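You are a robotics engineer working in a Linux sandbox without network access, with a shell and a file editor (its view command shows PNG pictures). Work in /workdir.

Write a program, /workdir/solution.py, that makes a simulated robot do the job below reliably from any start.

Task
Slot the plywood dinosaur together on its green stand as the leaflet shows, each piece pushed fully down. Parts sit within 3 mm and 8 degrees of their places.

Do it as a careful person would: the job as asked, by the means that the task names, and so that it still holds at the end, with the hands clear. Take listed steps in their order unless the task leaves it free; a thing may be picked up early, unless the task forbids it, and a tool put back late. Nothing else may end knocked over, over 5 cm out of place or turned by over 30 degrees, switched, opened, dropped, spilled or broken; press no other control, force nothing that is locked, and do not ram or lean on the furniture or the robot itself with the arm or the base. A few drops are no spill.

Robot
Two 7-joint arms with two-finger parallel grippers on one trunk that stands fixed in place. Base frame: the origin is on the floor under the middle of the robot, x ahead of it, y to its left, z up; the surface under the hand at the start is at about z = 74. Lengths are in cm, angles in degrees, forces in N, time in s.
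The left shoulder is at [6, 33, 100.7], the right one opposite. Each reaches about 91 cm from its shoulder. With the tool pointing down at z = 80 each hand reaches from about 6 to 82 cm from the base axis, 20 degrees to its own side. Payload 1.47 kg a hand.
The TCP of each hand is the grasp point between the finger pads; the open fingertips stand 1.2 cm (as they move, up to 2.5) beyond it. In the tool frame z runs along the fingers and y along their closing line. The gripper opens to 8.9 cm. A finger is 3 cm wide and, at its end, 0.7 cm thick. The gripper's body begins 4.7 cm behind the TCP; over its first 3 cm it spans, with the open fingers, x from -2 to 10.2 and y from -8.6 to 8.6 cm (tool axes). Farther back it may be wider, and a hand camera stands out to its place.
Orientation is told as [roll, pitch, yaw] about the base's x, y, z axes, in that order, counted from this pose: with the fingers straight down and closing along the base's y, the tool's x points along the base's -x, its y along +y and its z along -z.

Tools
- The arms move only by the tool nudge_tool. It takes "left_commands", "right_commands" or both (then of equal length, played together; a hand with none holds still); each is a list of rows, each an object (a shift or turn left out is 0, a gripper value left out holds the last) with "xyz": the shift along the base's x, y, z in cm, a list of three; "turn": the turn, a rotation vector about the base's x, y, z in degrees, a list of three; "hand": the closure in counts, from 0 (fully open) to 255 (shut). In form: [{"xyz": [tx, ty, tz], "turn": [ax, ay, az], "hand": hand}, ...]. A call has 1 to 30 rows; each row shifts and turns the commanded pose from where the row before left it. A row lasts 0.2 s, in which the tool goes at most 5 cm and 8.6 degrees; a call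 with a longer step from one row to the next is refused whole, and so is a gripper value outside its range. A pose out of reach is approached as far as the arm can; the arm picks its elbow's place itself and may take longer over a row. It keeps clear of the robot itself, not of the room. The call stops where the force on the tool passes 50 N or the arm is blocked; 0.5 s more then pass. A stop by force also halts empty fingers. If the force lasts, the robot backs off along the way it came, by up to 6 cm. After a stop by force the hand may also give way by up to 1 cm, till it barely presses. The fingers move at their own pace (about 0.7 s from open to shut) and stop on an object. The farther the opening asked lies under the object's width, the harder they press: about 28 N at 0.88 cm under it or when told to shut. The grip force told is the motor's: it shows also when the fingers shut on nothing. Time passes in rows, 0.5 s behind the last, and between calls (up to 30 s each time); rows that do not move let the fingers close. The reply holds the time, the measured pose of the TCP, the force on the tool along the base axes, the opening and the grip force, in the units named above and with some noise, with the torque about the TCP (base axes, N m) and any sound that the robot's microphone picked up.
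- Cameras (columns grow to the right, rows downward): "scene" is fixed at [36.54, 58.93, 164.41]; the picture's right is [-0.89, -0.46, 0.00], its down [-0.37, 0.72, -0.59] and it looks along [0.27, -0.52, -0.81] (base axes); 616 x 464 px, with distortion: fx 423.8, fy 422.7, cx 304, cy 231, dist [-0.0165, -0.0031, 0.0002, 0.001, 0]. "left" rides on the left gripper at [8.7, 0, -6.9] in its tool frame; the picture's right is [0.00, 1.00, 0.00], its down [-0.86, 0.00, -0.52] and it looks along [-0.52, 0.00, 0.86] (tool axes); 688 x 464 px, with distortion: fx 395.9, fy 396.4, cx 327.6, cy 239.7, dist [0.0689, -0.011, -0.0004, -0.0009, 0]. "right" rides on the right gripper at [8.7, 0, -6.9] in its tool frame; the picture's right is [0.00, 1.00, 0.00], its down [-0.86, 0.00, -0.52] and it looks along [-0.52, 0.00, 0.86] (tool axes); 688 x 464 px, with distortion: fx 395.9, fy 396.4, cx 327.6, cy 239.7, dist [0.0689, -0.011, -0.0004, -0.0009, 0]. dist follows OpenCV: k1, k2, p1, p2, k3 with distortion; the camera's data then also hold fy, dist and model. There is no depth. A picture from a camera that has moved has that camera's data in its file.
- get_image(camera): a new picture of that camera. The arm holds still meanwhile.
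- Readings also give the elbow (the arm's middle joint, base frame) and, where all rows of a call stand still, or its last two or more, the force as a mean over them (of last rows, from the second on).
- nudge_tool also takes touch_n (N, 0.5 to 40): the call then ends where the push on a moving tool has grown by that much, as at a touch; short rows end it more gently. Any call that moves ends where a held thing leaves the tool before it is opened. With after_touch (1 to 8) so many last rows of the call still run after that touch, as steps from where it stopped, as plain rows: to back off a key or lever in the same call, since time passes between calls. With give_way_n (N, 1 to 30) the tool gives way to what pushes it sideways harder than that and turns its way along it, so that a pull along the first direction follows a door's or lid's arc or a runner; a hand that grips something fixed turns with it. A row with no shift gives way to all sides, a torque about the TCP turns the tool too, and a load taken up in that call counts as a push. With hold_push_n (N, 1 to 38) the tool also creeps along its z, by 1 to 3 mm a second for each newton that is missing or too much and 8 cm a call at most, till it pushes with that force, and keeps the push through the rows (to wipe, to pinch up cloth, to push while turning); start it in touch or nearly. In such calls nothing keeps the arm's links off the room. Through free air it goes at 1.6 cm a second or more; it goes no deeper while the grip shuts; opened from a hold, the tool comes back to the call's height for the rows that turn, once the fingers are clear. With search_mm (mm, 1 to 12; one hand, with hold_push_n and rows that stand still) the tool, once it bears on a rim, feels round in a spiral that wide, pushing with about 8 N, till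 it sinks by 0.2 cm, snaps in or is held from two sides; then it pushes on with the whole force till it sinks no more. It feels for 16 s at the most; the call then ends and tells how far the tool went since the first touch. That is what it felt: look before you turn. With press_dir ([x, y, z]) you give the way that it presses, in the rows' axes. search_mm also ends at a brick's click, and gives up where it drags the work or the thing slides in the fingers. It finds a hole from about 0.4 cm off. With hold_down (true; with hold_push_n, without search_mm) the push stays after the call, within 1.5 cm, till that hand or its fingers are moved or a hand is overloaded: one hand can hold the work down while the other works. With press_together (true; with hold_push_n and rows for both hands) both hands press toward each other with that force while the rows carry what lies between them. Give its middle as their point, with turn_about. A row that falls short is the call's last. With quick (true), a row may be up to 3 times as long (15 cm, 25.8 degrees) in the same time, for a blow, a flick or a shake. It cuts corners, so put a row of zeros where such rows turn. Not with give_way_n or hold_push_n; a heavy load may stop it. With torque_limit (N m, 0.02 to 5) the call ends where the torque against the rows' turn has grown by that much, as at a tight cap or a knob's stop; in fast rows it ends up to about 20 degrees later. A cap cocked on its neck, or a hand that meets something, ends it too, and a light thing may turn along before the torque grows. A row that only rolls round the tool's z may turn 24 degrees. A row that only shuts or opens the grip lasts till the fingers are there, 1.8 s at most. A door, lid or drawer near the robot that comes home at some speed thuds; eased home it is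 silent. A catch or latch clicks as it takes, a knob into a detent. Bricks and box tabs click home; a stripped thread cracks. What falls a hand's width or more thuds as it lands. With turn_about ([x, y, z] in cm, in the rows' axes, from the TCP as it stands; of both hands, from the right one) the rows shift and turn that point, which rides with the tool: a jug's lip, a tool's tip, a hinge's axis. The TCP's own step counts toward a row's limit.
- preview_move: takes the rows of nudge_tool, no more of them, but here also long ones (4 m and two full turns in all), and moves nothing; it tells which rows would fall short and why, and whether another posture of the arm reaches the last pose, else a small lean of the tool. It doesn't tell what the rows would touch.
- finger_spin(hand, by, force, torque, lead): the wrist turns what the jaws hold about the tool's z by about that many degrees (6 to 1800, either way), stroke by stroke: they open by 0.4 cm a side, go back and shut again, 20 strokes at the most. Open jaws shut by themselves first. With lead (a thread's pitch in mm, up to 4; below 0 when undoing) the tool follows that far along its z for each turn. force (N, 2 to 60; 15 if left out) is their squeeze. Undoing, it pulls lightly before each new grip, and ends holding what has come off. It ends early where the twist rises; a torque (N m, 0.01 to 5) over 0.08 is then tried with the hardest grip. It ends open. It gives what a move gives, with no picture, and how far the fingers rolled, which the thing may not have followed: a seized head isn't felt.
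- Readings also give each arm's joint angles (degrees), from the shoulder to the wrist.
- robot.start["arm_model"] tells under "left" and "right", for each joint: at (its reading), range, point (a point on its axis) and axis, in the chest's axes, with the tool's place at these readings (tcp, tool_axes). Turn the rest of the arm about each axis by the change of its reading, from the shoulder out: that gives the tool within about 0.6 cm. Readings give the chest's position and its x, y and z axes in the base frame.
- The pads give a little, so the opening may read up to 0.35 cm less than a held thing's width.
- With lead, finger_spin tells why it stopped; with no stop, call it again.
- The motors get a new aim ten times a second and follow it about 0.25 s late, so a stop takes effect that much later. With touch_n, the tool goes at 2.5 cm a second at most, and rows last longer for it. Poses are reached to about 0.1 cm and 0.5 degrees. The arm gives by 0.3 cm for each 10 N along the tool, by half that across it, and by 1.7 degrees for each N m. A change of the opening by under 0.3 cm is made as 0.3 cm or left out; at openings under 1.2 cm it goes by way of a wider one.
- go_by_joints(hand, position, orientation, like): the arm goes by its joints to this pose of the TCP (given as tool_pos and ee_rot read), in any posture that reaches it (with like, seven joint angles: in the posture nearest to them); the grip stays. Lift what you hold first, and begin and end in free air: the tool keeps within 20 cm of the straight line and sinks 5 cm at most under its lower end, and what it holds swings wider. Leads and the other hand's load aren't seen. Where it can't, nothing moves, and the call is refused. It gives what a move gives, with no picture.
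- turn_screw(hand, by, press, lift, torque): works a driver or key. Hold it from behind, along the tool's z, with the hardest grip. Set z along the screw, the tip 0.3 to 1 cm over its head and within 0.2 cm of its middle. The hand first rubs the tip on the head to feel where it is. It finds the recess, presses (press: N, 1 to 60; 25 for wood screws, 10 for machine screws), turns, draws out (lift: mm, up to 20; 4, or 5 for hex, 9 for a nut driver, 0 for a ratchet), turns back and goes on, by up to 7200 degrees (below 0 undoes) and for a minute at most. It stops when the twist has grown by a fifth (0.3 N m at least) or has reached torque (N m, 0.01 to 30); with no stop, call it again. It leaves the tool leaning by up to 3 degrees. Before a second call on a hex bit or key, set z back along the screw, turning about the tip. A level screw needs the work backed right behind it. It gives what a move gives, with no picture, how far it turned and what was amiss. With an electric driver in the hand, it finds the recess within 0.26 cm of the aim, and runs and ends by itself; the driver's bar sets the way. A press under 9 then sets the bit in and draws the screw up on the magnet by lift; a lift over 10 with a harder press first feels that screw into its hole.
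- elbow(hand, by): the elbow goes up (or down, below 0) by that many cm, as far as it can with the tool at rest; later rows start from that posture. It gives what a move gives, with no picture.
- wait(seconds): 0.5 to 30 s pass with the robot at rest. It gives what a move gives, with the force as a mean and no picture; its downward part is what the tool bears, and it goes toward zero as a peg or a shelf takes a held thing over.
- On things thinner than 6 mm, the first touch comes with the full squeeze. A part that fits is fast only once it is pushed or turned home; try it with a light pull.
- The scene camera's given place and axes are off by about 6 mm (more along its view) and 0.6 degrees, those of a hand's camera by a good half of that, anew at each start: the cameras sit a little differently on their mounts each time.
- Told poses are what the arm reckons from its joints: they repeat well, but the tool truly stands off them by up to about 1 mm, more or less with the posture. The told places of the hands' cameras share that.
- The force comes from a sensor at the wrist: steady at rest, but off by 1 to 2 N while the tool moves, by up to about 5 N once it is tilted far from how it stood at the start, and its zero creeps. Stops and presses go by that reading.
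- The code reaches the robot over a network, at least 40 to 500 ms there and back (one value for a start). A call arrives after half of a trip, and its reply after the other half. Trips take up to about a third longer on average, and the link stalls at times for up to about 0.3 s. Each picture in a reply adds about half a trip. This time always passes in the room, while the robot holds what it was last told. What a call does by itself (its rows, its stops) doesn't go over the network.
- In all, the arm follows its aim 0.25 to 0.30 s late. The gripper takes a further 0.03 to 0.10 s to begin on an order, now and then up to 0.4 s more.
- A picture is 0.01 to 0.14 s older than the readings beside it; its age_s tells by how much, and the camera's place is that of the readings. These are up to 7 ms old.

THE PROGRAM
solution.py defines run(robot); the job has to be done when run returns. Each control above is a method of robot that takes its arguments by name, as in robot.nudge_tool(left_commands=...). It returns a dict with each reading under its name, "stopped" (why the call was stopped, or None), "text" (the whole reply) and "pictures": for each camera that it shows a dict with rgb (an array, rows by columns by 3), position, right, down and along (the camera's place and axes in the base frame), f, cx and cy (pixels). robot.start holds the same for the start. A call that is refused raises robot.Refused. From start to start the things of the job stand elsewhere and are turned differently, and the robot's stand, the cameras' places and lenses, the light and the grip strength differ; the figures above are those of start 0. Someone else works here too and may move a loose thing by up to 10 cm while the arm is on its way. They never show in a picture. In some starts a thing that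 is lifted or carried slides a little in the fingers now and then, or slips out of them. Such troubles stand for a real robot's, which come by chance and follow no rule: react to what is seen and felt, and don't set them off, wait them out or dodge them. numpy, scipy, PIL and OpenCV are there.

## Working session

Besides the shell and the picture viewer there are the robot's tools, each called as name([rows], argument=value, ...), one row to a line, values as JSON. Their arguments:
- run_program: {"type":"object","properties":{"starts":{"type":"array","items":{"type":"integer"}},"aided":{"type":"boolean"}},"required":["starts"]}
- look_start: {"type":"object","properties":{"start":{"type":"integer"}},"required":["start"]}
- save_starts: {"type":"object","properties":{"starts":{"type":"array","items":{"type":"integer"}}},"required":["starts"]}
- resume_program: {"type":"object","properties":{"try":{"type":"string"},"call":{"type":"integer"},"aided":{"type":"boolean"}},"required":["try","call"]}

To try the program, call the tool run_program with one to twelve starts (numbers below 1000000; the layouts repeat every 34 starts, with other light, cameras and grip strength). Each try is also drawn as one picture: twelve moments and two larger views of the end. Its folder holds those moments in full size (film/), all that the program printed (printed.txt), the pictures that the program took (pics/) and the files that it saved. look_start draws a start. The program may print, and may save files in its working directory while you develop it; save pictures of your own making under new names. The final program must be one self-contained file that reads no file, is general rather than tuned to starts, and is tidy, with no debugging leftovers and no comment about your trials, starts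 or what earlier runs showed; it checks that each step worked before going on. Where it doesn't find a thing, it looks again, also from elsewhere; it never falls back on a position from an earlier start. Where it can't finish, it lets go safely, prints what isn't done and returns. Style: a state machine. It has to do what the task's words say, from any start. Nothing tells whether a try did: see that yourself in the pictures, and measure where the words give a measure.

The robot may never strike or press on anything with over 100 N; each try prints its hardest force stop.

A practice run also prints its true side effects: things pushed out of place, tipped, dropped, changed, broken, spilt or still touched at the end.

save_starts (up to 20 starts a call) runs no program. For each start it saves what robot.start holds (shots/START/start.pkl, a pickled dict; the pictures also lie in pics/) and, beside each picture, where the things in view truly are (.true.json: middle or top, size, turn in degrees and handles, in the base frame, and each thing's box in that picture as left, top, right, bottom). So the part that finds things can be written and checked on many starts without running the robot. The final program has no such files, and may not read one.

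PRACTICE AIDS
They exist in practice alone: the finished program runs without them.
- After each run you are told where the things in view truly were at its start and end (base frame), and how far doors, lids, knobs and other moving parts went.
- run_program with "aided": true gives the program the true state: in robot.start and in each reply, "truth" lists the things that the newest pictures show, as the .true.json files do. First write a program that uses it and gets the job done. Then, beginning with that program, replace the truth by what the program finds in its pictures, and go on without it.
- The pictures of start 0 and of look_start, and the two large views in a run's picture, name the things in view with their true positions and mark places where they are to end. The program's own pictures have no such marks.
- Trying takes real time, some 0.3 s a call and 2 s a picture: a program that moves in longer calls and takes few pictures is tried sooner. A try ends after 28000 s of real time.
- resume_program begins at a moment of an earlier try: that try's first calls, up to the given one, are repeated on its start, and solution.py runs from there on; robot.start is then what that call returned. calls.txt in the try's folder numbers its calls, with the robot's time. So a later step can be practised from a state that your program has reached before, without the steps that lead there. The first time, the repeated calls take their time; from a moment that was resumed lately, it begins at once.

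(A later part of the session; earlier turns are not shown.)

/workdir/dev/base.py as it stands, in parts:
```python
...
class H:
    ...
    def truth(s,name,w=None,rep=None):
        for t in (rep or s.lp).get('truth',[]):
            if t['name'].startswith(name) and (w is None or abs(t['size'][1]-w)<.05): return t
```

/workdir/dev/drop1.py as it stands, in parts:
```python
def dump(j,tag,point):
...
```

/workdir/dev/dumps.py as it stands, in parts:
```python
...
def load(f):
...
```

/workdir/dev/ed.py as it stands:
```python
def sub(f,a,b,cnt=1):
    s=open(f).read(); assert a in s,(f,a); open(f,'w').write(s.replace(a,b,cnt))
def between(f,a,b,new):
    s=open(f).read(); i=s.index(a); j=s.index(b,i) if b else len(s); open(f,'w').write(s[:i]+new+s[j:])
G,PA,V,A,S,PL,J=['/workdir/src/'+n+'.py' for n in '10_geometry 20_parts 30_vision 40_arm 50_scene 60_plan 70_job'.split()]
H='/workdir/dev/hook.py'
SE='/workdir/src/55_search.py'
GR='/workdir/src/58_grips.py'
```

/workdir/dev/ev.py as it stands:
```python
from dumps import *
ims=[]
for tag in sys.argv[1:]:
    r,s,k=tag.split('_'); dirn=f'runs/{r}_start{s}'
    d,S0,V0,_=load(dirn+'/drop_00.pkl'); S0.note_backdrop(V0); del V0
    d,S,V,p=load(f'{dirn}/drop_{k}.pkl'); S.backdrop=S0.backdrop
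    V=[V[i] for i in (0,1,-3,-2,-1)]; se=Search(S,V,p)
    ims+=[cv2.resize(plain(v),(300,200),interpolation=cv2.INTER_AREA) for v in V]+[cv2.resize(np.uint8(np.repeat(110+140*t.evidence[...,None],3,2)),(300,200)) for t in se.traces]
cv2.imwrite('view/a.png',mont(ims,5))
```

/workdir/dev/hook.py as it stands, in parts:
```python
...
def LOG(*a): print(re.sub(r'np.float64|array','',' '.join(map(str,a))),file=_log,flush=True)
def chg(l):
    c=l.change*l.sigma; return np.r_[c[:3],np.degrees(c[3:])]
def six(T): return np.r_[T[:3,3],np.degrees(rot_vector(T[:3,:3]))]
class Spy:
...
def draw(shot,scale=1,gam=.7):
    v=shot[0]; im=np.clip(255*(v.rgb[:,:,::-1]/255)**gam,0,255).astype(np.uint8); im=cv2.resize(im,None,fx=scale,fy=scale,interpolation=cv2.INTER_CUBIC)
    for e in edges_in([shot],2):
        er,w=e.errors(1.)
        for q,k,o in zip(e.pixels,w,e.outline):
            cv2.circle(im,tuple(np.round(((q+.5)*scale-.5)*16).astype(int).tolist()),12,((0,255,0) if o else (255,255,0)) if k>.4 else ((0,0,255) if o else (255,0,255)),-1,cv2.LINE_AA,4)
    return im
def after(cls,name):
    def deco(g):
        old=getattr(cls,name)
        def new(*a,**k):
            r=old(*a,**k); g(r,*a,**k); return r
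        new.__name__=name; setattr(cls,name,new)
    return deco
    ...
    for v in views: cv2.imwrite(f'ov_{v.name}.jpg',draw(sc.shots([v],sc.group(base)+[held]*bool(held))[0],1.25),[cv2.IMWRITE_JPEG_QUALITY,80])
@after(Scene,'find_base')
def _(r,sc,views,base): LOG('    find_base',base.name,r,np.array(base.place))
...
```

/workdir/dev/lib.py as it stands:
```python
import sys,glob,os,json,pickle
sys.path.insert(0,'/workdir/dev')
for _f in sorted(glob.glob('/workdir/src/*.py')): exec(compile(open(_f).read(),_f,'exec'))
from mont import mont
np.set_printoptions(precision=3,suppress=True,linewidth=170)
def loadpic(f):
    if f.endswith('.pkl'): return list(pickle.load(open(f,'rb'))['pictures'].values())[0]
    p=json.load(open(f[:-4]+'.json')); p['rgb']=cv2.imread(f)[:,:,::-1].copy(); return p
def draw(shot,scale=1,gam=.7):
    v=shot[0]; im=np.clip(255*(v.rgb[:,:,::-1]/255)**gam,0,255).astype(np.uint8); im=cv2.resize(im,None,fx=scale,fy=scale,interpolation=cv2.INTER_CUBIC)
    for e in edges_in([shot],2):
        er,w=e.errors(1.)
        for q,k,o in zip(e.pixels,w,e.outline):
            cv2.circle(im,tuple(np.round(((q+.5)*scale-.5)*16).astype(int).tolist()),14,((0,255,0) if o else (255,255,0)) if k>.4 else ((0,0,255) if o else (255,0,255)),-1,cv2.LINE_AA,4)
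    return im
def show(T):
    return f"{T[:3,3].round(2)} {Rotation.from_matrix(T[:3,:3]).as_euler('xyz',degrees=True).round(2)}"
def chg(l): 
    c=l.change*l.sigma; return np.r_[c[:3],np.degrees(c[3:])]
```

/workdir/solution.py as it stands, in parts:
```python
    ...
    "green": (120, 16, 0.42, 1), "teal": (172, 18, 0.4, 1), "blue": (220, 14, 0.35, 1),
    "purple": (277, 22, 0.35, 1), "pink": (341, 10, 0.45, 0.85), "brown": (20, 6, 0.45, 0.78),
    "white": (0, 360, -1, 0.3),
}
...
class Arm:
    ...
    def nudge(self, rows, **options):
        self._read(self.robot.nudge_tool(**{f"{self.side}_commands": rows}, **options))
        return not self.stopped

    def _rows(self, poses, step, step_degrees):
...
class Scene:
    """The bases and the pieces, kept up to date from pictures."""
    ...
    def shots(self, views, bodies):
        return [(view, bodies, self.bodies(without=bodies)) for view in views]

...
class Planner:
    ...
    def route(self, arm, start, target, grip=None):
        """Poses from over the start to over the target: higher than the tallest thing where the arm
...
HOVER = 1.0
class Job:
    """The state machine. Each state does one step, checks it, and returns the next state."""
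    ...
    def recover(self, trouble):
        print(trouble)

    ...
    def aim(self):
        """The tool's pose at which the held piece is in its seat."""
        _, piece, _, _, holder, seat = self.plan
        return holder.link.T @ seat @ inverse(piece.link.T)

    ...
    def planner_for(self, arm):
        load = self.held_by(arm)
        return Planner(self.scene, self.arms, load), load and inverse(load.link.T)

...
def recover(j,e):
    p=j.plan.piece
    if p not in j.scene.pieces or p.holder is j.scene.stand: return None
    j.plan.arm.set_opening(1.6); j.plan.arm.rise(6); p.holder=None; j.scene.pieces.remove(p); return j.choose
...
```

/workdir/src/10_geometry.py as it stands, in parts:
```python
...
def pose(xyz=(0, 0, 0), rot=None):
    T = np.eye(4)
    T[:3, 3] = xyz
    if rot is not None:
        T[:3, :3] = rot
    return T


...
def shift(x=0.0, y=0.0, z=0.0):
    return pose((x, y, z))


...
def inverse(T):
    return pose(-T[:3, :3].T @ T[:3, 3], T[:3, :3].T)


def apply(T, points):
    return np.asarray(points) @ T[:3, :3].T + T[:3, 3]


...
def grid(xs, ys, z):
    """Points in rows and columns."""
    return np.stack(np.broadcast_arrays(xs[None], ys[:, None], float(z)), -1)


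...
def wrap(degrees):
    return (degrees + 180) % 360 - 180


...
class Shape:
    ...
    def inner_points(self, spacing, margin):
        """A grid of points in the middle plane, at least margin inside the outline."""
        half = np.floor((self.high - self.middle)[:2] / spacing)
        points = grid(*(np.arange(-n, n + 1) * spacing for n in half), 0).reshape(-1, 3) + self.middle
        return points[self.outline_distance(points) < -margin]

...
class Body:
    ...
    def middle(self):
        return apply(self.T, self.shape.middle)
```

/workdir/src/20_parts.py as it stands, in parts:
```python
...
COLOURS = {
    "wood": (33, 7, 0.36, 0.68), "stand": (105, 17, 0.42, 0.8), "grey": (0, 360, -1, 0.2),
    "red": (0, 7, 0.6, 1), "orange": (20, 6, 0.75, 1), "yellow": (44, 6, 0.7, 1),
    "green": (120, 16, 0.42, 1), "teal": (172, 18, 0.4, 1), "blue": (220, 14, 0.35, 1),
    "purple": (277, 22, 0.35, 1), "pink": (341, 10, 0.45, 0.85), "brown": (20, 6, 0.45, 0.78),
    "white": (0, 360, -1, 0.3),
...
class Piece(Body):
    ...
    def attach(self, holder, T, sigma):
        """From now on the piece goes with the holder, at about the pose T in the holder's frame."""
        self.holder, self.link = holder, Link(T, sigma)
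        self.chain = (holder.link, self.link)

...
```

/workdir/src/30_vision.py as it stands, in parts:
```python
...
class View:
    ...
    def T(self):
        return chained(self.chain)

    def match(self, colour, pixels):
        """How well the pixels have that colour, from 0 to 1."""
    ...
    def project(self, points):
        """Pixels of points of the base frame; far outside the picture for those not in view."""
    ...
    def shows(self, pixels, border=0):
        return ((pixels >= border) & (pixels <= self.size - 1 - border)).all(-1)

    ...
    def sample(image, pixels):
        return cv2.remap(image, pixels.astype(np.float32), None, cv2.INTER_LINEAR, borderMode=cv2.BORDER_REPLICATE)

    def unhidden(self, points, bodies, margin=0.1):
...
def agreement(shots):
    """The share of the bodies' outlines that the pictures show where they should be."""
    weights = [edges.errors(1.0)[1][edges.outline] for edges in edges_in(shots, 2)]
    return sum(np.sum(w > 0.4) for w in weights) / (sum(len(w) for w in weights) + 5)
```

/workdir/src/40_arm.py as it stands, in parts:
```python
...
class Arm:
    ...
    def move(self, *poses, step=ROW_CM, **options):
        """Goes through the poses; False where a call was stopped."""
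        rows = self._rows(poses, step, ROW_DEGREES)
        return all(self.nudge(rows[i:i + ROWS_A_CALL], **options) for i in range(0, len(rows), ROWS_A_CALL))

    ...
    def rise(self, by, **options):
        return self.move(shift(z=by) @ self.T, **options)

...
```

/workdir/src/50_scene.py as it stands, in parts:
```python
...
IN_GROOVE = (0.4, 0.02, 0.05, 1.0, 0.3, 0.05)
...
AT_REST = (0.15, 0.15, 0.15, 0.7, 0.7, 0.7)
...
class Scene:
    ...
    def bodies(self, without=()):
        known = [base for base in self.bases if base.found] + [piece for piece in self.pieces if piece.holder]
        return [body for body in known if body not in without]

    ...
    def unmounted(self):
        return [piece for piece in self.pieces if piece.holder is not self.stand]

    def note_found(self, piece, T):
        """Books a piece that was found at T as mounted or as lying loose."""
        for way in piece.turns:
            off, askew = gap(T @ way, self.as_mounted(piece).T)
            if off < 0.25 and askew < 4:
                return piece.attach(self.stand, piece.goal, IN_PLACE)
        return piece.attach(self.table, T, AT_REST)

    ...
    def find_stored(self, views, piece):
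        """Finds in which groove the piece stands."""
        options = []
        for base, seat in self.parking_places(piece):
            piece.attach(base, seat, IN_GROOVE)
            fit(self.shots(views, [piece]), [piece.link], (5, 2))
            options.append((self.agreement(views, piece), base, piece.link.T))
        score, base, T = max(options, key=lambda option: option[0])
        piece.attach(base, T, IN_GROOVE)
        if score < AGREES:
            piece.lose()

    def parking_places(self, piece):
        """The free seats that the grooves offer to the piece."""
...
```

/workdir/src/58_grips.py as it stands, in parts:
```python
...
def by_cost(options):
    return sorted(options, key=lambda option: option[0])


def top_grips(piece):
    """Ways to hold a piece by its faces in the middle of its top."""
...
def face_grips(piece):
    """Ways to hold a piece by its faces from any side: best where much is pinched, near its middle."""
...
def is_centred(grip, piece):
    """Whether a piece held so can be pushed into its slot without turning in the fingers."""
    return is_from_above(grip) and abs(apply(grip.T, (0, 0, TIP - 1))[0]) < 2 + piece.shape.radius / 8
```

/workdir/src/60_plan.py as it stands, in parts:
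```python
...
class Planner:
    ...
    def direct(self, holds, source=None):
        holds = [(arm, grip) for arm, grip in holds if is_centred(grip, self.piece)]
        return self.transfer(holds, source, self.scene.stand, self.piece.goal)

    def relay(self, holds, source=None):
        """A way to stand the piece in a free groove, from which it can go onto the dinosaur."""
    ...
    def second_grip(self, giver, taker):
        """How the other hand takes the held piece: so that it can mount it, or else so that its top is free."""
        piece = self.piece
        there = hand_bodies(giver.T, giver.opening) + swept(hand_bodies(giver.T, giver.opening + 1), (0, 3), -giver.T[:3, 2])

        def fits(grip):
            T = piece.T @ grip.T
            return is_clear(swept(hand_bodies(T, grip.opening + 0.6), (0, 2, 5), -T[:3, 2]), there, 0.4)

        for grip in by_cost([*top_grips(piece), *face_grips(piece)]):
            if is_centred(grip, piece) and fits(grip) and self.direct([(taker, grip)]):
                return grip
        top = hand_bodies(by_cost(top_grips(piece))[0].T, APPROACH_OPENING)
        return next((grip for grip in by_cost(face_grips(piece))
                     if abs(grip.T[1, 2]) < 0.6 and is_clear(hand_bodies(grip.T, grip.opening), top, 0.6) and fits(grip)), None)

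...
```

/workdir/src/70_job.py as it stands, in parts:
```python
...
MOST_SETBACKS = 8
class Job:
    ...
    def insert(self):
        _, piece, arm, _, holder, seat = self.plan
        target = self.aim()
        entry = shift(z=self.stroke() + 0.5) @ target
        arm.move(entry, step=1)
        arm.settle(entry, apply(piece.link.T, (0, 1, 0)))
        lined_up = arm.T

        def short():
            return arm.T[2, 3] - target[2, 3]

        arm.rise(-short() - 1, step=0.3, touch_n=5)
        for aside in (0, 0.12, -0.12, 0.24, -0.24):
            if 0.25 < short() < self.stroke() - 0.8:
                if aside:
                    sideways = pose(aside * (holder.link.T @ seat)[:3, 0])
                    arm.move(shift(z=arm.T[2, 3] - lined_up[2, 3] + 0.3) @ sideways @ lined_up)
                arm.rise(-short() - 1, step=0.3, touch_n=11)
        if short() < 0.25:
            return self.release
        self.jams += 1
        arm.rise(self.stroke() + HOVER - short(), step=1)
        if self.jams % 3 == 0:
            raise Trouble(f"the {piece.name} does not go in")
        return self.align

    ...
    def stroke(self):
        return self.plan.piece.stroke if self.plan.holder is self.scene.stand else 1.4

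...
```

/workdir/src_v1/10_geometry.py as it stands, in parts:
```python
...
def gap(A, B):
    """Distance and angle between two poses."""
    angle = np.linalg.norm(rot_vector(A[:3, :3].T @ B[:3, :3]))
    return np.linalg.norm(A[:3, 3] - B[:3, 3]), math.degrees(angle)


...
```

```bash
        return next((piece for piece in self.scene.pieces if piece.holder in self.arms), None)

    def planner_for(self, arm):
        """A planner for the arm's ways, and the grip that it has on its load, if any."""
        load = self.load() if arm.holding else None
        return Planner(self.scene, self.arms, load), load and Grip(0, inverse(load.link.T))

    def aim(self):
        """The tool's pose at which the held piece is in its seat."""
        _, piece, _, _, holder, seat = self.plan
        return holder.link.T @ seat @ inverse(piece.link.T)

    def stroke(self):
        return self.plan.piece.stroke if self.plan.holder is self.scene.stand else 1.4

    def take(self, arm, piece, T, grip):
        """Shuts the fingers on the piece, which is at the pose T."""
        held = inverse(arm.T) @ T
        if not arm.grasp(grip.width):
            arm.set_opening(grip.opening)
            raise Trouble(f"the fingers missed the {piece.name}")
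        piece.attach(arm, clamped(held) if grip.width == PLY else held, IN_HAND)
        self.jams = 0

    # Moving about

    @staticmethod
    def resting(arm):
        return shift(arm.shoulder[0] + 48, arm.shoulder[1] + 22 * arm.sign, TABLE_Z + 36) @ turn("z", 180) @ DOWN

    @staticmethod
    def follow(arm, poses, **options):
        if max(gap(arm.T, poses[-1])) > 0.6 and not arm.move(*poses, **options):
            raise Trouble(f"the {arm.side} hand was stopped on its way")

    @staticmethod
    def come_down(arm, target):
        arm.move(shift(z=arm.T[2, 3] - target[2, 3]) @ target)
        if not arm.move(target, touch_n=6):
            raise Trouble(f"the {arm.side} hand met something on its way down")

    def travel(self, arm, target):
        """Goes over everything to a pose straight above the target."""
        planner, grip = self.planner_for(arm)
        route = planner.route(arm, arm.T, target, grip)
        above = route or planner.route(arm, target, target, grip)
        if not above:
            raise Trouble(f"the {arm.side} hand does not reach its aim")
        if route and arm.joints[5] > 25:
            self.follow(arm, route[:1], step=2)
            if arm.can_follow(route):
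                self.follow(arm, route)
        if (max(gap(arm.T, above[-1])) > 1.5 or arm.is_wound_up()) and not self.swing(arm, above[-1]):
            raise Trouble(f"the {arm.side} hand did not get to its aim")

    def swing(self, arm, target):
        """Goes to a target in free air by the joints, high over everything; False where it can't."""
        planner, grip = self.planner_for(arm)
        start, end = planner.aloft(arm, arm.T, grip), planner.aloft(arm, target, grip)
        self.follow(arm, planner.route(arm, arm.T, start, grip) or [start])
        if not arm.move_by_joints(end):
            return False
        self.follow(arm, planner.route(arm, end, target, grip) or [target])
        return True

    def rest(self, arm):
        if math.dist(arm.T[:2, 3], self.resting(arm)[:2, 3]) > 2 and not self.swing(arm, self.resting(arm)):
            self.travel(arm, self.resting(arm))

    # Looking

    def look_at(self, point, distance, sights):
        """A free hand's view of the point from the first sight that it reaches, in a list that is else empty.
        A sight is a heading (None: from the shoulder) and a tilt; each setback brings other headings."""
        arm = min(self.arms, key=lambda arm: (arm.holding, math.dist(arm.shoulder, point)))
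        self.rest(self.other(arm))
        for heading, tilt in sights:
            heading = bearing(point - arm.shoulder) + 180 if heading is None else heading
            target = arm.sighting(point, distance, heading + (0, 15, -15)[self.setbacks % 3], tilt)
            if arm.reaches(target, spare=1) and self.swing(arm, target):
                arm.set_opening(FULL_OPENING)
                return [arm.look()]
        return []

    def look_around(self, point):
        arm = min(self.arms, key=lambda arm: (arm.holding, math.dist(arm.shoulder, point)))
        ahead = bearing(point - arm.shoulder) + 180
        sides = ([(90, 0), (ahead + 45, 60)], [(ahead, 30)], [(ahead, 0), (ahead, 60)], [(270, 0), (ahead - 45, 60)])
        return [view for sights in sides for view in self.look_at(point, 36, sights)]

    def watch(self, point):
        """Brings the free hand's camera to where it sees the face of the held piece."""
        _, _, arm, _, holder, seat = self.plan
        watcher = self.other(arm)
        ahead = bearing(point - watcher.shoulder)
        normal = bearing((holder.link.T @ seat)[:, 2])
        options = []
        for swing, tilt, distance in itertools.product(range(-40, 41, 10), (65, 75), (30, 36, 42, 50, 60)):
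            target = watcher.sighting(point, distance, ahead + swing + 180, tilt)
            askew = abs(wrap(2 * (ahead + swing - normal))) / 2
            if watcher.reaches(target, spare=5) and watcher.room(target, arm) > 18:
                options.append(((askew / 30) ** 2 + (swing / 40) ** 2 + distance / 10 - tilt / 20, target))
        watcher.set_opening(FULL_OPENING)
        for _, target in by_cost(options)[self.setbacks % 3 + self.jams % 3:16:2]:
            if gap(watcher.T, target)[0] < 3 or self.swing(watcher, target):
                break
        return watcher


def run(robot):
    Job(robot).run()
E
python3 - <<'E'
exec(open('/workdir/dev/ed.py').read())
sub(S,'''    def find_in_hand(self''','''    def refit_piece(self, views, piece):
        """Fits one piece anew, as the first view's hand reckons places. Tells how well it agrees with the views."""
        fit(self.shots(views, [piece]), [piece.link, *(view.chain[0] for view in views[1:])], (10, 6, 3, 2))
        return self.agreement(views, piece)

    def forget_missing(self, views, pieces):
        """Books the pieces that the views don't show in their places as lost, and returns them."""
        missing = [piece for piece in pieces if piece.holder and self.agreement(views, piece) < MISSING]
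        for piece in missing:
            piece.lose()
        return missing

    def find_in_hand(self''')
sub(S,'AGREES = 0.45','AGREES, MISSING = 0.45, 0.3')
sub('dev/t_plan.py','-p.grip[1,2]','-p.grip.T[1,2]')
E
cat > dev/t_rescue.py <<'E'
from dumps import *
import time,types
st=pickle.load(open('shots/0/start.pkl','rb'))
for dirn in sys.argv[1:]:
  for f in sorted(glob.glob(f'runs/{dirn}/found_*.pk')):
    d=pickle.load(open(f.replace('found','drop')+'l','rb')); T=pickle.load(open(f,'rb'))[d['piece']]
    if T is None or d['true']['centre'][2]<70: continue
    j=Job(types.SimpleNamespace(start=st)); S=j.scene
    for b,(x,y,yaw) in zip(S.bases,d['bases']): b.put(x,y,74,yaw,.5); b.found=True
    for p in S.pieces:
        if p.name==d['piece']: piece=p; p.attach(S.table,T,AT_REST)
        elif p.name in d['pieces']: i,X=d['pieces'][p.name]; p.attach(S.bases[i],X,IN_GROOVE)
    t=time.time(); r=next(Planner(S,j.arms,piece).rescues([]),None); out=f'{time.time()-t:.1f}s'
    if r:
        arm,g,w=r; X=piece.T@g.T; out+=f' {arm.side[0]} cost {g.cost:.1f} w {g.width:.1f} at {apply(g.T,(0,0,2))[:2].round(1)} lean {math.degrees(math.acos(min(1,-X[2,2]))):.0f} out {w.round(0)}'
        arm.link.reset(X,(0,)*6); arm.opening=g.width; arm.holding=True; piece.attach(arm,inverse(g.T),IN_HAND)
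        t=time.time(); P,h=j.planner_for(arm)
        if P.direct([(arm,h)]): out+=' direct'
        elif P.relay([(arm,h)]): out+=' relay'
        else:
            g2=P.second_grip(arm,j.other(arm))
            out+=' NO2' if not g2 else f' 2nd {apply(g2.T,(0,0,1.5))[:2].round(1)} {"C" if is_centred(g2,piece) else "flank"} meet {len(P.meetings(arm,j.other(arm),g2))}'
        out+=f' {time.time()-t:.1f}s'
    else: out+=' NONE'
    print(f[14:-3].replace('/found',''),piece.name,piece.middle.round(0),d['true']['tilt'],out,flush=True)
E
export OMP_NUM_THREADS=1 OPENBLAS_NUM_THREADS=1; sed -i 's/for k in(-3,-2)\]/for k in(-1,-2)]/' dev/t_search.py; (python3 dev/t_search.py 017_start{6,8} > /tmp/a.txt 2>&1 & python3 dev/t_rescue.py 017_start{22,9,5,7} > /tmp/b.txt 2>&1; wait); grep -E "<<<|Err" /tmp/a.txt; cat /tmp/b.txt
```

```text
6_02 hind legs 2 agree 0.63 score 0.29 rank 0 err 101.20 tilt 32/75 t 0.5+8.0 <<<
8_12 horns 7 agree 0.32 score 0.37 rank 0 err 20.40 tilt 145/1 t 1.9+16.9 <<<
22_05 red rib [77. 35. 74.] 90 0.2s l cost 1.8 w 8.0 at [-0.1  1.7] lean 1 out [0 0 3] 2nd [2.4 4.3] C meet 101 0.4s
22_06 teal rib [67. 19. 90.] 17 0.2s l cost 0.4 w 0.6 at [0.2 8.8] lean 26 out [ 1. -1.  4.] relay 0.3s
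22_07 green rib [69. 16. 90.] 20 0.2s l cost 0.0 w 0.6 at [-0.1  9.7] lean 22 out [-1.  1.  4.] relay 0.3s
22_08 yellow rib [56. 10. 74.] 90 0.3s r cost 1.8 w 4.2 at [-2.6  7. ] lean 0 out [0 0 3] 2nd [ 0.  10.6] C meet 12 0.1s
22_09 pink rib [71.  1. 76.] 60 0.1s r cost 0.6 w 4.4 at [0.  2.1] lean 29 out [0 0 3] 2nd [0.  6.2] C meet 32 0.4s
22_10 purple rib [79. 46. 74.] 90 0.1s l cost 1.5 w 5.5 at [-0.1 -0. ] lean 1 out [0 0 3] NO2 1.5s
22_11 blue rib [ 70. -24.  79.] 0 0.1s r cost 0.0 w 0.6 at [0.1 7. ] lean 10 out [-0.  0.  4.] relay 0.5s
9_05 red rib [68. 46. 80.] 0 0.2s l cost 0.0 w 0.6 at [0.1 7.9] lean 10 out [-0.  0.  4.] relay 0.3s
9_06 teal rib [68. 15. 90.] 2 0.3s l cost 0.0 w 0.6 at [-0.1  8.7] lean 11 out [-0.  0.  4.] relay 0.3s
9_07 green rib [73.  0. 77.] 89 0.8s r cost 2.7 w 4.3 at [-1.   7.3] lean 37 out [ 5. -1.  2.] 2nd [2.7 7.2] C meet 90 0.2s
9_08 yellow rib [71. -4. 77.] 89 3.2s NONE
9_09 pink rib [69.  4. 86.] 45 0.1s r cost 0.0 w 0.6 at [-0.1  4.9] lean 45 out [ 0. -3.  3.] relay 0.3s
9_13 frill [81. 41. 74.] 90 0.2s l cost 2.8 w 8.0 at [-3.1  3.8] lean 36 out [0 0 3] 2nd [1.7 2.7] flank meet 91 0.5s
5_01 front legs [57. 22. 80.] 71 0.4s l cost 0.8 w 2.8 at [3.3 7.6] lean 21 out [0 0 3] 2nd [-1.9 11.6] C meet 46 0.3s
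5_02 hind legs [ 74. -10.  82.] 45 0.4s r cost 1.4 w 2.8 at [4.3 7.7] lean 26 out [0 0 3] 2nd [ 0.  12.3] C meet 40 0.1s
5_03 backbone [61. 16. 80.] 4 0.6s l cost 0.0 w 0.6 at [0.1 5. ] lean 6 out [ 0. -0.  4.] direct 0.0s
5_04 orange rib [60. 49. 82.] 8 6.1s NONE
5_05 red rib [67. 25. 78.] 90 0.2s l cost 1.7 w 8.0 at [-0.   3.1] lean 8 out [0 0 3] NO2 1.6s
5_08 yellow rib [69. 10. 77.] 90 0.2s l cost 1.9 w 4.2 at [2.6 7. ] lean 0 out [0 0 3] 2nd [-1.5  7.5] C meet 68 0.2s
5_10 purple rib [56. 61. 80.] 27 0.2s l cost 1.9 w 5.6 at [-0.   1.2] lean 14 out [0 0 3] NO2 0.6s
5_11 blue rib [72. -8. 79.] 121 0.2s r cost 1.8 w 7.0 at [0.2 3.5] lean 41 out [0 0 3] 2nd [0.  7.5] C meet 36 0.1s
5_13 frill [70. 10. 77.] 90 0.2s l cost 1.7 w 7.9 at [-3.1  3.9] lean 0 out [0 0 3] 2nd [1.7 2.7] flank meet 51 0.6s
7_02 hind legs [81. 18. 76.] 100 0.3s l cost 2.0 w 2.7 at [-4.1  9.2] lean 25 out [0 0 3] 2nd [ 3.  11.6] C meet 35 0.3s
7_03 backbone [49. 24. 77.] 90 0.9s l cost 0.3 w 4.7 at [-3.6  5.3] lean 1 out [0 0 3] 2nd [3.  6.9] C meet 56 1.1s
7_04 orange rib [83. 23. 76.] 101 0.2s l cost 4.2 w 3.9 at [-1.9  6.3] lean 39 out [0 0 3] 2nd [2.2 5.7] flank meet 36 1.1s
7_05 red rib [70. 33. 77.] 90 0.2s l cost 1.7 w 8.0 at [-0.   2.7] lean 0 out [0 0 3] NO2 1.6s
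7_06 teal rib [54. 34. 77.] 89 0.2s l cost 2.2 w 4.4 at [2.3 5.9] lean 10 out [0 0 3] 2nd [-3.2  5.4] flank meet 40 0.5s
7_07 green rib [63.  0. 75.] 100 1.0s r cost 4.0 w 2.9 at [-4.5  3.9] lean 26 out [0 0 3] 2nd [ 0.  10.1] C meet 34 0.1s
7_08 yellow rib [ 75. -14.  81.] 0 0.2s r cost 0.1 w 0.6 at [ 0.1 10.1] lean 15 out [-0. -0.  4.] relay 0.1s
7_09 pink rib [72. -4. 78.] 0 0.1s r cost 0.1 w 0.6 at [0.1 5. ] lean 16 out [-0. -0.  4.] direct 0.0s
7_10 purple rib [60. 32. 74.] 90 0.4s l cost 3.0 w 1.1 at [-1.9 -0.9] lean 0 out [0 0 3] 2nd [0.  6.5] C meet 30 0.1s
7_11 blue rib [ 85. -14.  75.] 100 0.2s NONE
7_12 horns [70. 51. 80.] 1 0.1s l cost 0.0 w 0.6 at [-0.1  5.6] lean 11 out [-0. -0.  4.] direct 0.0s
7_13 frill [80. 12. 76.] 109 0.2s l cost 2.6 w 7.9 at [0.5 4. ] lean 31 out [0 0 3] 2nd [-1.6  2.5] flank meet 30 0.5s
```

```bash
cd /workdir && python3 - <<'E'
exec(open('/workdir/dev/ed.py').read())
between(PL,'        for grip in by_cost([*top_grips(piece), *face_grips(piece)]):','        top = hand_bodies','''        for grips in (top_grips, face_grips):
            holds = [(taker, grip) for grip in by_cost(filter(is_from_above, grips(piece)))[:300] if fits(grip)]
            plan = self.direct(holds) or self.relay(holds)
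            if plan:
                return plan.grip
''')
sub(PL,'so that it can mount it, or else','so that it can stand it up, or else')
sub(GR,'< 2 + piece.shape.radius / 8','< piece.shape.radius / 5')
sub(S,'''        return piece.attach(self.table, T, AT_REST)''','''        for base, seat in self.parking_places(piece):
            aside = apply(inverse(base.link.T @ seat), T[:3, 3])[0]
            for way in piece.turns:
                off, askew = gap(T @ way, base.link.T @ seat @ shift(aside))
                if off < 0.25 and askew < 4 and abs(aside) < 3.5:
                    return piece.attach(base, seat @ shift(aside), IN_GROOVE)
        return piece.attach(self.table, T, AT_REST)''')
sub(S,'as mounted or as lying loose','as mounted, as standing in a groove or as lying loose')
between(J,'        for aside in (0, 0.12','        if short() < 0.25','''        for x, z in ((0, 0), (1, 0), (-1, 0), (0, 1), (0, -1)):
            if short() > 0.25:
                aside = pose((holder.link.T @ seat)[:3, :3] @ (x, 0, z) * 0.13)
                arm.move(shift(z=arm.T[2, 3] - lined_up[2, 3] + 0.3) @ aside @ lined_up)
                arm.rise(-short() - 1, step=0.3, touch_n=11 if short() < self.stroke() - 0.5 else 5)
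''')
E
python3 dev/ev.py 017_8_12
```

```text
(no output)
```

View /workdir/view/a.png

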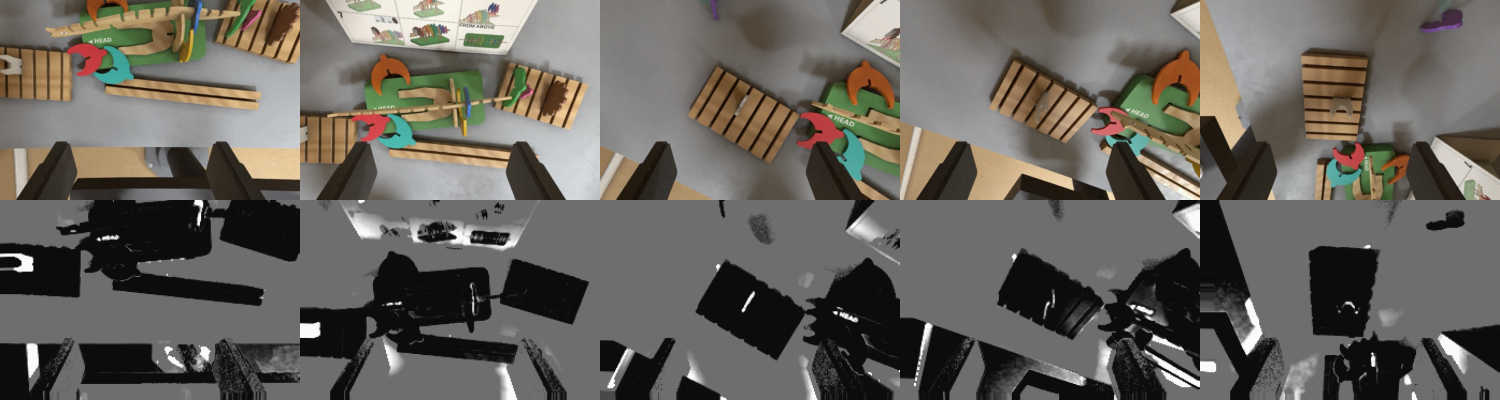

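```bash
cd /workdir && cat > dev/col2.py <<'E'
from dumps import *
import collections
R=collections.defaultdict(list); AG=collections.defaultdict(list)
for f in sorted(glob.glob('runs/017*/drop_00.pkl')):
    d,S,V,_=load(f)
    for p in S.pieces+S.bases[2:3]:
        AG[p.name].append(S.agreement(V[5:],p))
        for v in V:
            if p in S.bases: P=apply(p.link.T,grid(np.arange(-7,8,3.5),np.arange(-6,6.),2.3).reshape(-1,3))
            else:
                P=apply(p.T,p.shape.inner_points(.4,.35))
                if abs((v.T[:3,3]-p.middle)@p.T[:3,2])<.25*math.dist(v.T[:3,3],p.middle): continue
            px=v.project(P); ok=v.shows(px)&v.unhidden(P,S.bodies(without=[p]),.4)
            if ok.sum()>10:
                c=np.median(v.sample(v.rgb,px[None,ok])[0],0); h=cv2.cvtColor(c[None,None],cv2.COLOR_RGB2HSV)[0,0]; h[0]=wrap(h[0]-COLOURS[p.shape.colour][0]); R[p.name].append([*h,v.match(p.shape.colour,px[None,ok]).mean()])
for k,r in R.items(): print(k,len(r),*[np.percentile(np.array(r)[:,i],[2,20,50,80,98]).round(2 if i%2 else 0) for i in (0,1,3)],'agree',np.round(min(AG[k]),2))
E
python3 dev/col2.py | sed 's/  */ /g'
```

```text
front legs 32 [-8. 2. 3. 3. 6.] [0.46 0.49 0.52 0.56 0.73] [0.53 0.97 1. 1. 1. ] agree 0.83
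hind legs 33 [-2. -2. -0. 0. 4.] [0.47 0.49 0.53 0.6 0.64] [0.97 1. 1. 1. 1. ] agree 0.89
backbone 41 [-1. 2. 3. 4. 5.] [0.54 0.57 0.59 0.62 0.65] [0.93 0.97 0.99 1. 1. ] agree 0.85
orange rib 8 [-1. -0. 1. 2. 2.] [0.86 0.9 0.92 0.93 0.95] [0.97 1. 1. 1. 1. ] agree 0.86
red rib 48 [-1. -0. 1. 4. 11.] [0.67 0.75 0.78 0.8 0.81] [0.39 1. 1. 1. 1. ] agree 0.86
teal rib 36 [-41. -8. -4. -2. 2.] [0.43 0.62 0.65 0.68 0.7 ] [0.26 1. 1. 1. 1. ] agree 0.73
green rib 49 [-22. -11. -4. 2. 5.] [0.55 0.59 0.61 0.62 0.66] [0.59 1. 1. 1. 1. ] agree 0.85
yellow rib 21 [-8. -6. -4. -1. 2.] [0.85 0.89 0.93 0.94 0.96] [0.74 0.92 1. 1. 1. ] agree 0.88
pink rib 7 [ 2. 4. 7. 13. 25.] [0.62 0.67 0.67 0.69 0.7 ] [0.28 0.73 1. 1. 1. ] agree 0.78
purple rib 14 [-3. 2. 9. 17. 42.] [0.46 0.49 0.53 0.58 0.6 ] [0.2 0.95 1. 1. 1. ] agree 0.69
blue rib 13 [-167. -1. 1. 7. 17.] [0.16 0.36 0.53 0.64 0.72] [0.14 0.47 1. 1. 1. ] agree 0.65
horns 4 [ 4. 10. 16. 22. 26.] [0.18 0.24 0.34 0.39 0.39] [0.3 0.32 0.62 0.95 0.99] agree 0.87
frill 18 [1. 2. 3. 4. 6.] [0.67 0.71 0.78 0.83 0.87] [0.34 0.59 0.91 1. 1. ] agree 0.78
block 24 [-5. -5. -4. -3. -1.] [0.5 0.53 0.56 0.6 0.69] [0.79 0.84 0.97 1. 1. ] agree 0.92
```

```bash
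cd /workdir && python3 - <<'E'
exec(open('/workdir/dev/ed.py').read())
sub(PA,'"brown": (20, 6, 0.45, 0.78)','"brown": (21, 6, 0.45, 0.84)'); sub(PA,'"white": (0, 360, -1, 0.3)','"white": (0, 360, -1, 0.38)')
between(H,"@after(Scene,'find_base')",None,'''@after(Scene,'refit_piece')
def _(r,sc,views,p):
    LOG('    refit_piece',[v.name for v in views],[round(sc.agreement([v],p),2) for v in views],chg(p.link))
    for v in views: cv2.imwrite(f'ov_{v.name}.jpg',draw(sc.shots([v],[p])[0],1.25),[cv2.IMWRITE_JPEG_QUALITY,80])
@after(Scene,'find_base')
def _(r,sc,views,base): LOG('    find_base',base.name,r,np.array(base.place))
@after(Scene,'find_stored')
def _(r,sc,views,p): LOG('    find_stored',p.name,p.holder and (p.holder.name,p.T[:3,3],round(sc.agreement(views,p),2)))
@after(Scene,'forget_missing')
def _(r,sc,views,ps): LOG('    seen',np.array([sc.agreement(views,p) for p in ps if p.holder or p in r]),*(['NOTE missing']+[p.name for p in r] if r else []))
def truth_of(p):
    w,h=(p.shape.high-p.shape.low)[:2]
    return min((t for t in SPY.truth.values() if min(t['size'])<1),key=lambda t:abs(max(t['size'][:2])-w)+abs(t['size'][2]-h),default=dict(centre=[0,0,0],tilt=0))
@after(Scene,'note_found')
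def _(r,sc,p,T): t=truth_of(p); LOG('    NOTE found',p.name,p.holder.name,p.middle.round(0),'tilt',t['tilt'],'err',round(math.dist(p.middle,t['centre']),1))
@after(Search,'result')
def _(r,se,near): LOG('    search',len(se.views),round(r[0],2),apply(r[1],se.piece.shape.middle),truth_of(se.piece)['centre'])
_fih=Scene.find_in_hand
def fih(sc,views,p):
    T=p.link.T; _fih(sc,views,p); d=six(inverse(T)@p.link.T)
    if np.abs(d[:2]).max()>.5 or abs(d[5])>3: LOG('    NOTE slid',d[[0,1,5]])
Scene.find_in_hand=fih
@after(Job,'take_stock')
def _(r,j): LOG('    mounts',[chg(a.mount_error) for a in j.arms],[np.array(b.place) for b in j.scene.bases])
def gtxt(g): return f'w{g.width:.1f} at {apply(g.T,(0,0,2))[:2].round(1)} dir {g.T[:3,2].round(1)}'
def showplan(r,j):
    p=j.plan
    if r in(j.pick,j.carry): LOG('  PLAN',p.piece.name,p.arm.side,p.holder.name,'cost',round(p.cost,1),gtxt(p.grip))
after(Job,'choose')(showplan); after(Job,'choose_seat')(showplan)
@after(Arm,'grasp')
def _(r,a,w): LOG('    grasp',a.side,round(w,2),a.opening,a.force,'lean',round(math.degrees(math.acos(min(1,-a.T[2,2])))))
@after(Job,'take')
def _(r,j,a,p,T,g):
    if STATE!='pick': LOG('    NOTE took',a.side[0],gtxt(g),'lean',round(math.degrees(math.acos(min(1,-a.T[2,2])))))
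PICS=[]
@after(Arm,'look')
def _(v,a): v.raw=(a.side,SPY.last['pictures'][a.side],a.T,a.opening); PICS.append(v.raw); del PICS[:-4]
def save(j,tag,pics=()):
    S=j.scene; Hs=S.bases+[S.table]+j.arms
    pics=[(s,dict(p,rgb=cv2.imencode('.png',np.asarray(p['rgb']))[1]),T,o) for s,p,T,o in pics]
    pickle.dump(dict(pics=pics,white={a.side:a.white for a in j.arms},me={a.side:a.mount_error.T for a in j.arms},bases=[b.place for b in S.bases],backdrop=S.backdrop if pics else {},
        pieces={p.name:(Hs.index(p.holder),p.link.T) for p in S.pieces if p.holder},lost={p.name:p.last_seen for p in S.pieces if not p.holder},truth=list(SPY.truth.values()),piece=None,
        arms=[(a.T,a.opening,a.holding) for a in j.arms],tried=j.tried),open(f'state_{tag}.pkl','wb'))
STATE=''
def _run(self):
    global STATE
    state=self.get_ready
    while state:
        t0=time.process_time(); STATE=state.__name__; LOG(f'[{SPY.n} {SPY.t:.0f}s]',STATE)
        if STATE in('gather','hand_over'): save(self,f'{SPY.n:04d}_{STATE}')
        try: state=state()
        except (Trouble,SPY.Refused) as e:
            LOG('  TROUBLE',e); LOG('      arms',[(six(a.T),a.joints,a.opening) for a in self.arms])
            if STATE=='search': save(self,f'{SPY.n:04d}_lost',[v.raw for v in self.views]+PICS)
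            state=self.recover(e)
        if time.process_time()-t0>15: LOG('    cpu',round(time.process_time()-t0,1))
Job.run=_run
def run(robot):
    global SPY,JOB
    SPY=Spy(robot); JOB=Job(SPY)
    try: JOB.run()
    except Exception: LOG(traceback.format_exc()[-1500:]); print('CRASH')
_ins=Job.insert
def insert(j):
    global SHORT
    SHORT=[]; p=j.plan
    try: return _ins(j)
    finally: LOG('    INSERT',p.piece.name,six(inverse(p.holder.link.T@p.seat)@p.piece.T),'shorts',np.array(SHORT),'NOTE'*(len(SHORT)>2))
Job.insert=insert
@after(Arm,'rise')
def _(r,a,by,**k):
    if STATE=='insert' and by<0: SHORT.append(a.T[2,3]-JOB.aim()[2,3])
''')
E
cat > dev/drop3.py <<'E'
import random
P_DROP={'wood':.35}; MOST_SETBACKS=4
RND=random.Random(); DONE=set(); EXTRA=[]
_print=print
def print(*a): LOG('    print',*a)
_carry=Job.carry
def carry(j):
    _,piece,arm,_,holder,_=j.plan
    if piece in DONE or RND.random()>P_DROP.get(piece.shape.colour,.45):
        DONE.add(piece); return _carry(j)
    DONE.add(piece)
    planner,grip=j.planner_for(arm); aim=shift(z=j.stroke()+HOVER)@j.aim(); route=planner.route(arm,arm.T,aim,grip)
    if not route: return _carry(j)
    rows=arm._rows(route,2.5,8)[:28]
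    k=int(len(rows)*RND.random()); rows=rows[:k+2]; rows[k]['hand']=215
    LOG('    NOTE DROP',piece.name)
    SPY.nudge_tool(**{arm.side+'_commands':rows}); SPY.nudge_tool(**{arm.side+'_commands':[{'xyz':[0,0,1.5]}]*2}); arm.nudge([{'hand':255}])
    return j.carry
Job.carry=carry
_bodies=Scene.bodies
Scene.bodies=lambda s,without=(): _bodies(s,without)+[b for b in EXTRA if b not in without]
_sd=Job.set_down
def set_down(j):
    S=j.scene; bad=j.load() or next((p for p in S.pieces if p.holder in(None,S.table)),None) or (S.unmounted() or [None])[0]
    r=_sd(j)
    if bad is None or bad.shape.colour=='wood': return r
    LOG('    NOTE GAVE UP',bad.name); S.pieces.remove(bad); j.setbacks=0
    if bad.holder: EXTRA.append(bad)
    return j.choose
Job.set_down=set_down
E
cat > dev/sum.py <<'E'
import sys,re,glob
for d in sorted(glob.glob(f'runs/{sys.argv[1]}*')):
    L=open(d+'/log.txt').read().split('\n'); print('==',d); cur=''
    for l in L:
        nums=[float(x) for x in re.findall(r'-?\d+\.\d*',l)]
        if 'PLAN' in l: cur=' '.join(l.split()[1:5])
        if l.startswith('['): st=re.sub(r' \d+s\]','',l[1:])
        bad=any(k in l for k in('TROUBLE','MOVED','Error','Traceback','NOTE','cpu','print Not','print All'))
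        if '#' in l: bad=not any(k in l for k in('touch','thud','preview_move'))
        if ' held' in l and len(nums)>=8: bad|=min(nums[:2])<.5
        if 'refit' in l: bad|=nums[0]<.55
        if 'INSERT' in l and bad: l='INSERT '+cur+l[l.index('shorts')+6:-5]
        if 'seen [' in l: bad|=min(nums)<.5
        if 'PLAN' in l and 'stand' not in l: bad=True; l='park '+cur
        if 'find_stored' in l: bad|='None' in l or nums[-1]<.5
        if bad: print(' ',st,'|',re.sub(r'\s+',' ',l).replace('NOTE ','')[:200].strip())
    print('   end',st,cur)
E
export OMP_NUM_THREADS=1 OPENBLAS_NUM_THREADS=1; (python3 dev/t_search.py 017_start8 > /tmp/a.txt 2>&1 & python3 dev/t_plan.py > /tmp/b.txt 2>&1; wait); tail -3 /tmp/a.txt; grep -E ">|!|Err" /tmp/b.txt; cat src/*.py dev/hook.py dev/drop3.py > solution.py
```

```text
8_10 purple rib 5 agree 0.92 score 1.33 rank 0 err 0.08 tilt 0/0 t 1.2+2.4 
8_12 horns 7 agree 0.51 score 0.33 rank 0 err 22.83 tilt 166/1 t 1.9+18.6 <<<
8_13 frill 8 agree 0.92 score 3.00 rank 0 err 0.04 tilt 106/106 t 2.4+3.7 
1 fro:l10 hin:l15 red:l10>BL red:l10>BL red:l10>BL red:l10>BL red:l10>BL red:l10>BL red:l10>BL red:l10>BL red:l10>BL red:l10>BL red:l10>BL red:l10>BL red:l10>BL red:l10>BL red:l10>BL red:l10>BL red:l10>BL red:l10>BL red:l10>BL red:l10>BL red:l10>BL red:l10>BL red:l10>BL 0.2
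4 fro:l10 hin:l10 red:l10>BL gre:l10>BL bac:l10 ora:l0 red:l10 tea:l10 gre:l10 yel:l15 pin:l10 pur:l10 blu:l15 hor:l10 fri:l15 0.2
7 fro:l10 hin:l35 bac:l10 ora:l10 red:l10 tea:l10 gre:l20 yel:r15>BA yel:l10 pin:r20 pur:l10 blu:r15>BA blu:l10 hor:l15 fri:l40 0.7
13 fro:l10 hin:l10 red:l10>BL red:l10>BL red:l10>BL red:l10>BL red:l10>BL red:l10>BL red:l10>BL red:l10>BL red:l10>BL red:l10>BL red:l10>BL red:l10>BL red:l10>BL red:l10>BL red:l10>BL red:l10>BL red:l10>BL red:l10>BL red:l10>BL red:l10>BL red:l10>BL red:l10>BL red:l10>BL 0.2
14 fro:l10 hin:r20 red:l10>BL red:l10>BL red:l10>BL red:l10>BL red:l10>BL red:l10>BL red:l10>BL red:l10>BL red:l10>BL red:l10>BL red:l10>BL red:l10>BL red:l10>BL red:l10>BL red:l10>BL red:l10>BL red:l10>BL red:l10>BL red:l10>BL red:l10>BL red:l10>BL red:l10>BL red:l10>BL 0.1
15 fro:l10 hin:r25 bac:l10 ora:l10 red:l10 tea:l10 gre:l25 yel:r50 pin:r20 pur:l15 blu:r30 hor:l10 fri:r10>BA fri:l10 0.4
18 fro:l10 hin:r15 red:l10>BL red:l10>BL red:l10>BL red:l10>BL red:l10>BL red:l10>BL red:l10>BL red:l10>BL red:l10>BL red:l10>BL red:l10>BL red:l10>BL red:l10>BL red:l10>BL red:l10>BL red:l10>BL red:l10>BL red:l10>BL red:l10>BL red:l10>BL red:l10>BL red:l10>BL red:l10>BL 0.2
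19 fro:l10 hin:r15 red:l10>BL bac:l10 ora:l0 red:l10 tea:l10 gre:l20 yel:r30 pin:r10 pur:l10 blu:r10 hor:l10 fri:r10>BA fri:l10 0.5
20 fro:l10 hin:l15 gre:l10>BL bac:l10 ora:l0 red:l10 tea:l10 gre:l10 yel:l25 pin:l10 pur:l0 blu:r25 hor:l10 fri:l15 0.1
22 fro:l15 hin:r25 bac:l10 ora:l25 red:l10>BA red:r35 tea:l10 gre:l20 yel:r40 pin:l25 pur:l0 blu:r10>BA blu:l10 hor:l10>BA hor:r40 fri:r40 1.1
24 fro:l15 hin:r20 bac:l10 ora:l20 red:l30 tea:l10 gre:l20 yel:r25 pin:l20 pur:l0 blu:r25 hor:l10>BA hor:r20 fri:r20 1.1
25 fro:l10 hin:l10 red:l10>BL bac:l25 ora:l0 red:l10 tea:l10 gre:l10 yel:l30 pin:r10 pur:l10 blu:r20 hor:l10 fri:l15 0.1
26 fro:l10 hin:r15 bac:l10 ora:l0 red:l10 tea:l10 gre:l15 yel:r10>BL yel:l10 pin:r10 pur:l10 blu:r15 hor:l10 fri:l30 0.7
27 fro:l10 hin:l40 bac:l10 ora:l15 red:l10 tea:l10 gre:l15 yel:r15>BA yel:l10 pin:l10 pur:l15 blu:r15>BA blu:l10 hor:l15 fri:r15>BA fri:l10 0.6
29 fro:l10 hin:l10 gre:l10>BL bac:l10 ora:l15 red:l10 tea:l10 gre:l10 yel:l20 pin:l10 pur:l20 blu:l20 hor:l15 fri:l15 0.2
32 fro:l10 hin:r35 bac:l10 ora:l10 red:l10 tea:l10 gre:l20 yel:r15>BA yel:l10 pin:r15 pur:l15 blu:r15>BA blu:l10 hor:l15 fri:r10>BA fri:l10 1.1
33 fro:l10 hin:r15 gre:r10>BL bac:l10 ora:l0 red:l10 tea:l10 gre:r25 yel:r25 pin:r10 pur:l15 blu:r15 hor:l10 fri:r45 0.1
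```

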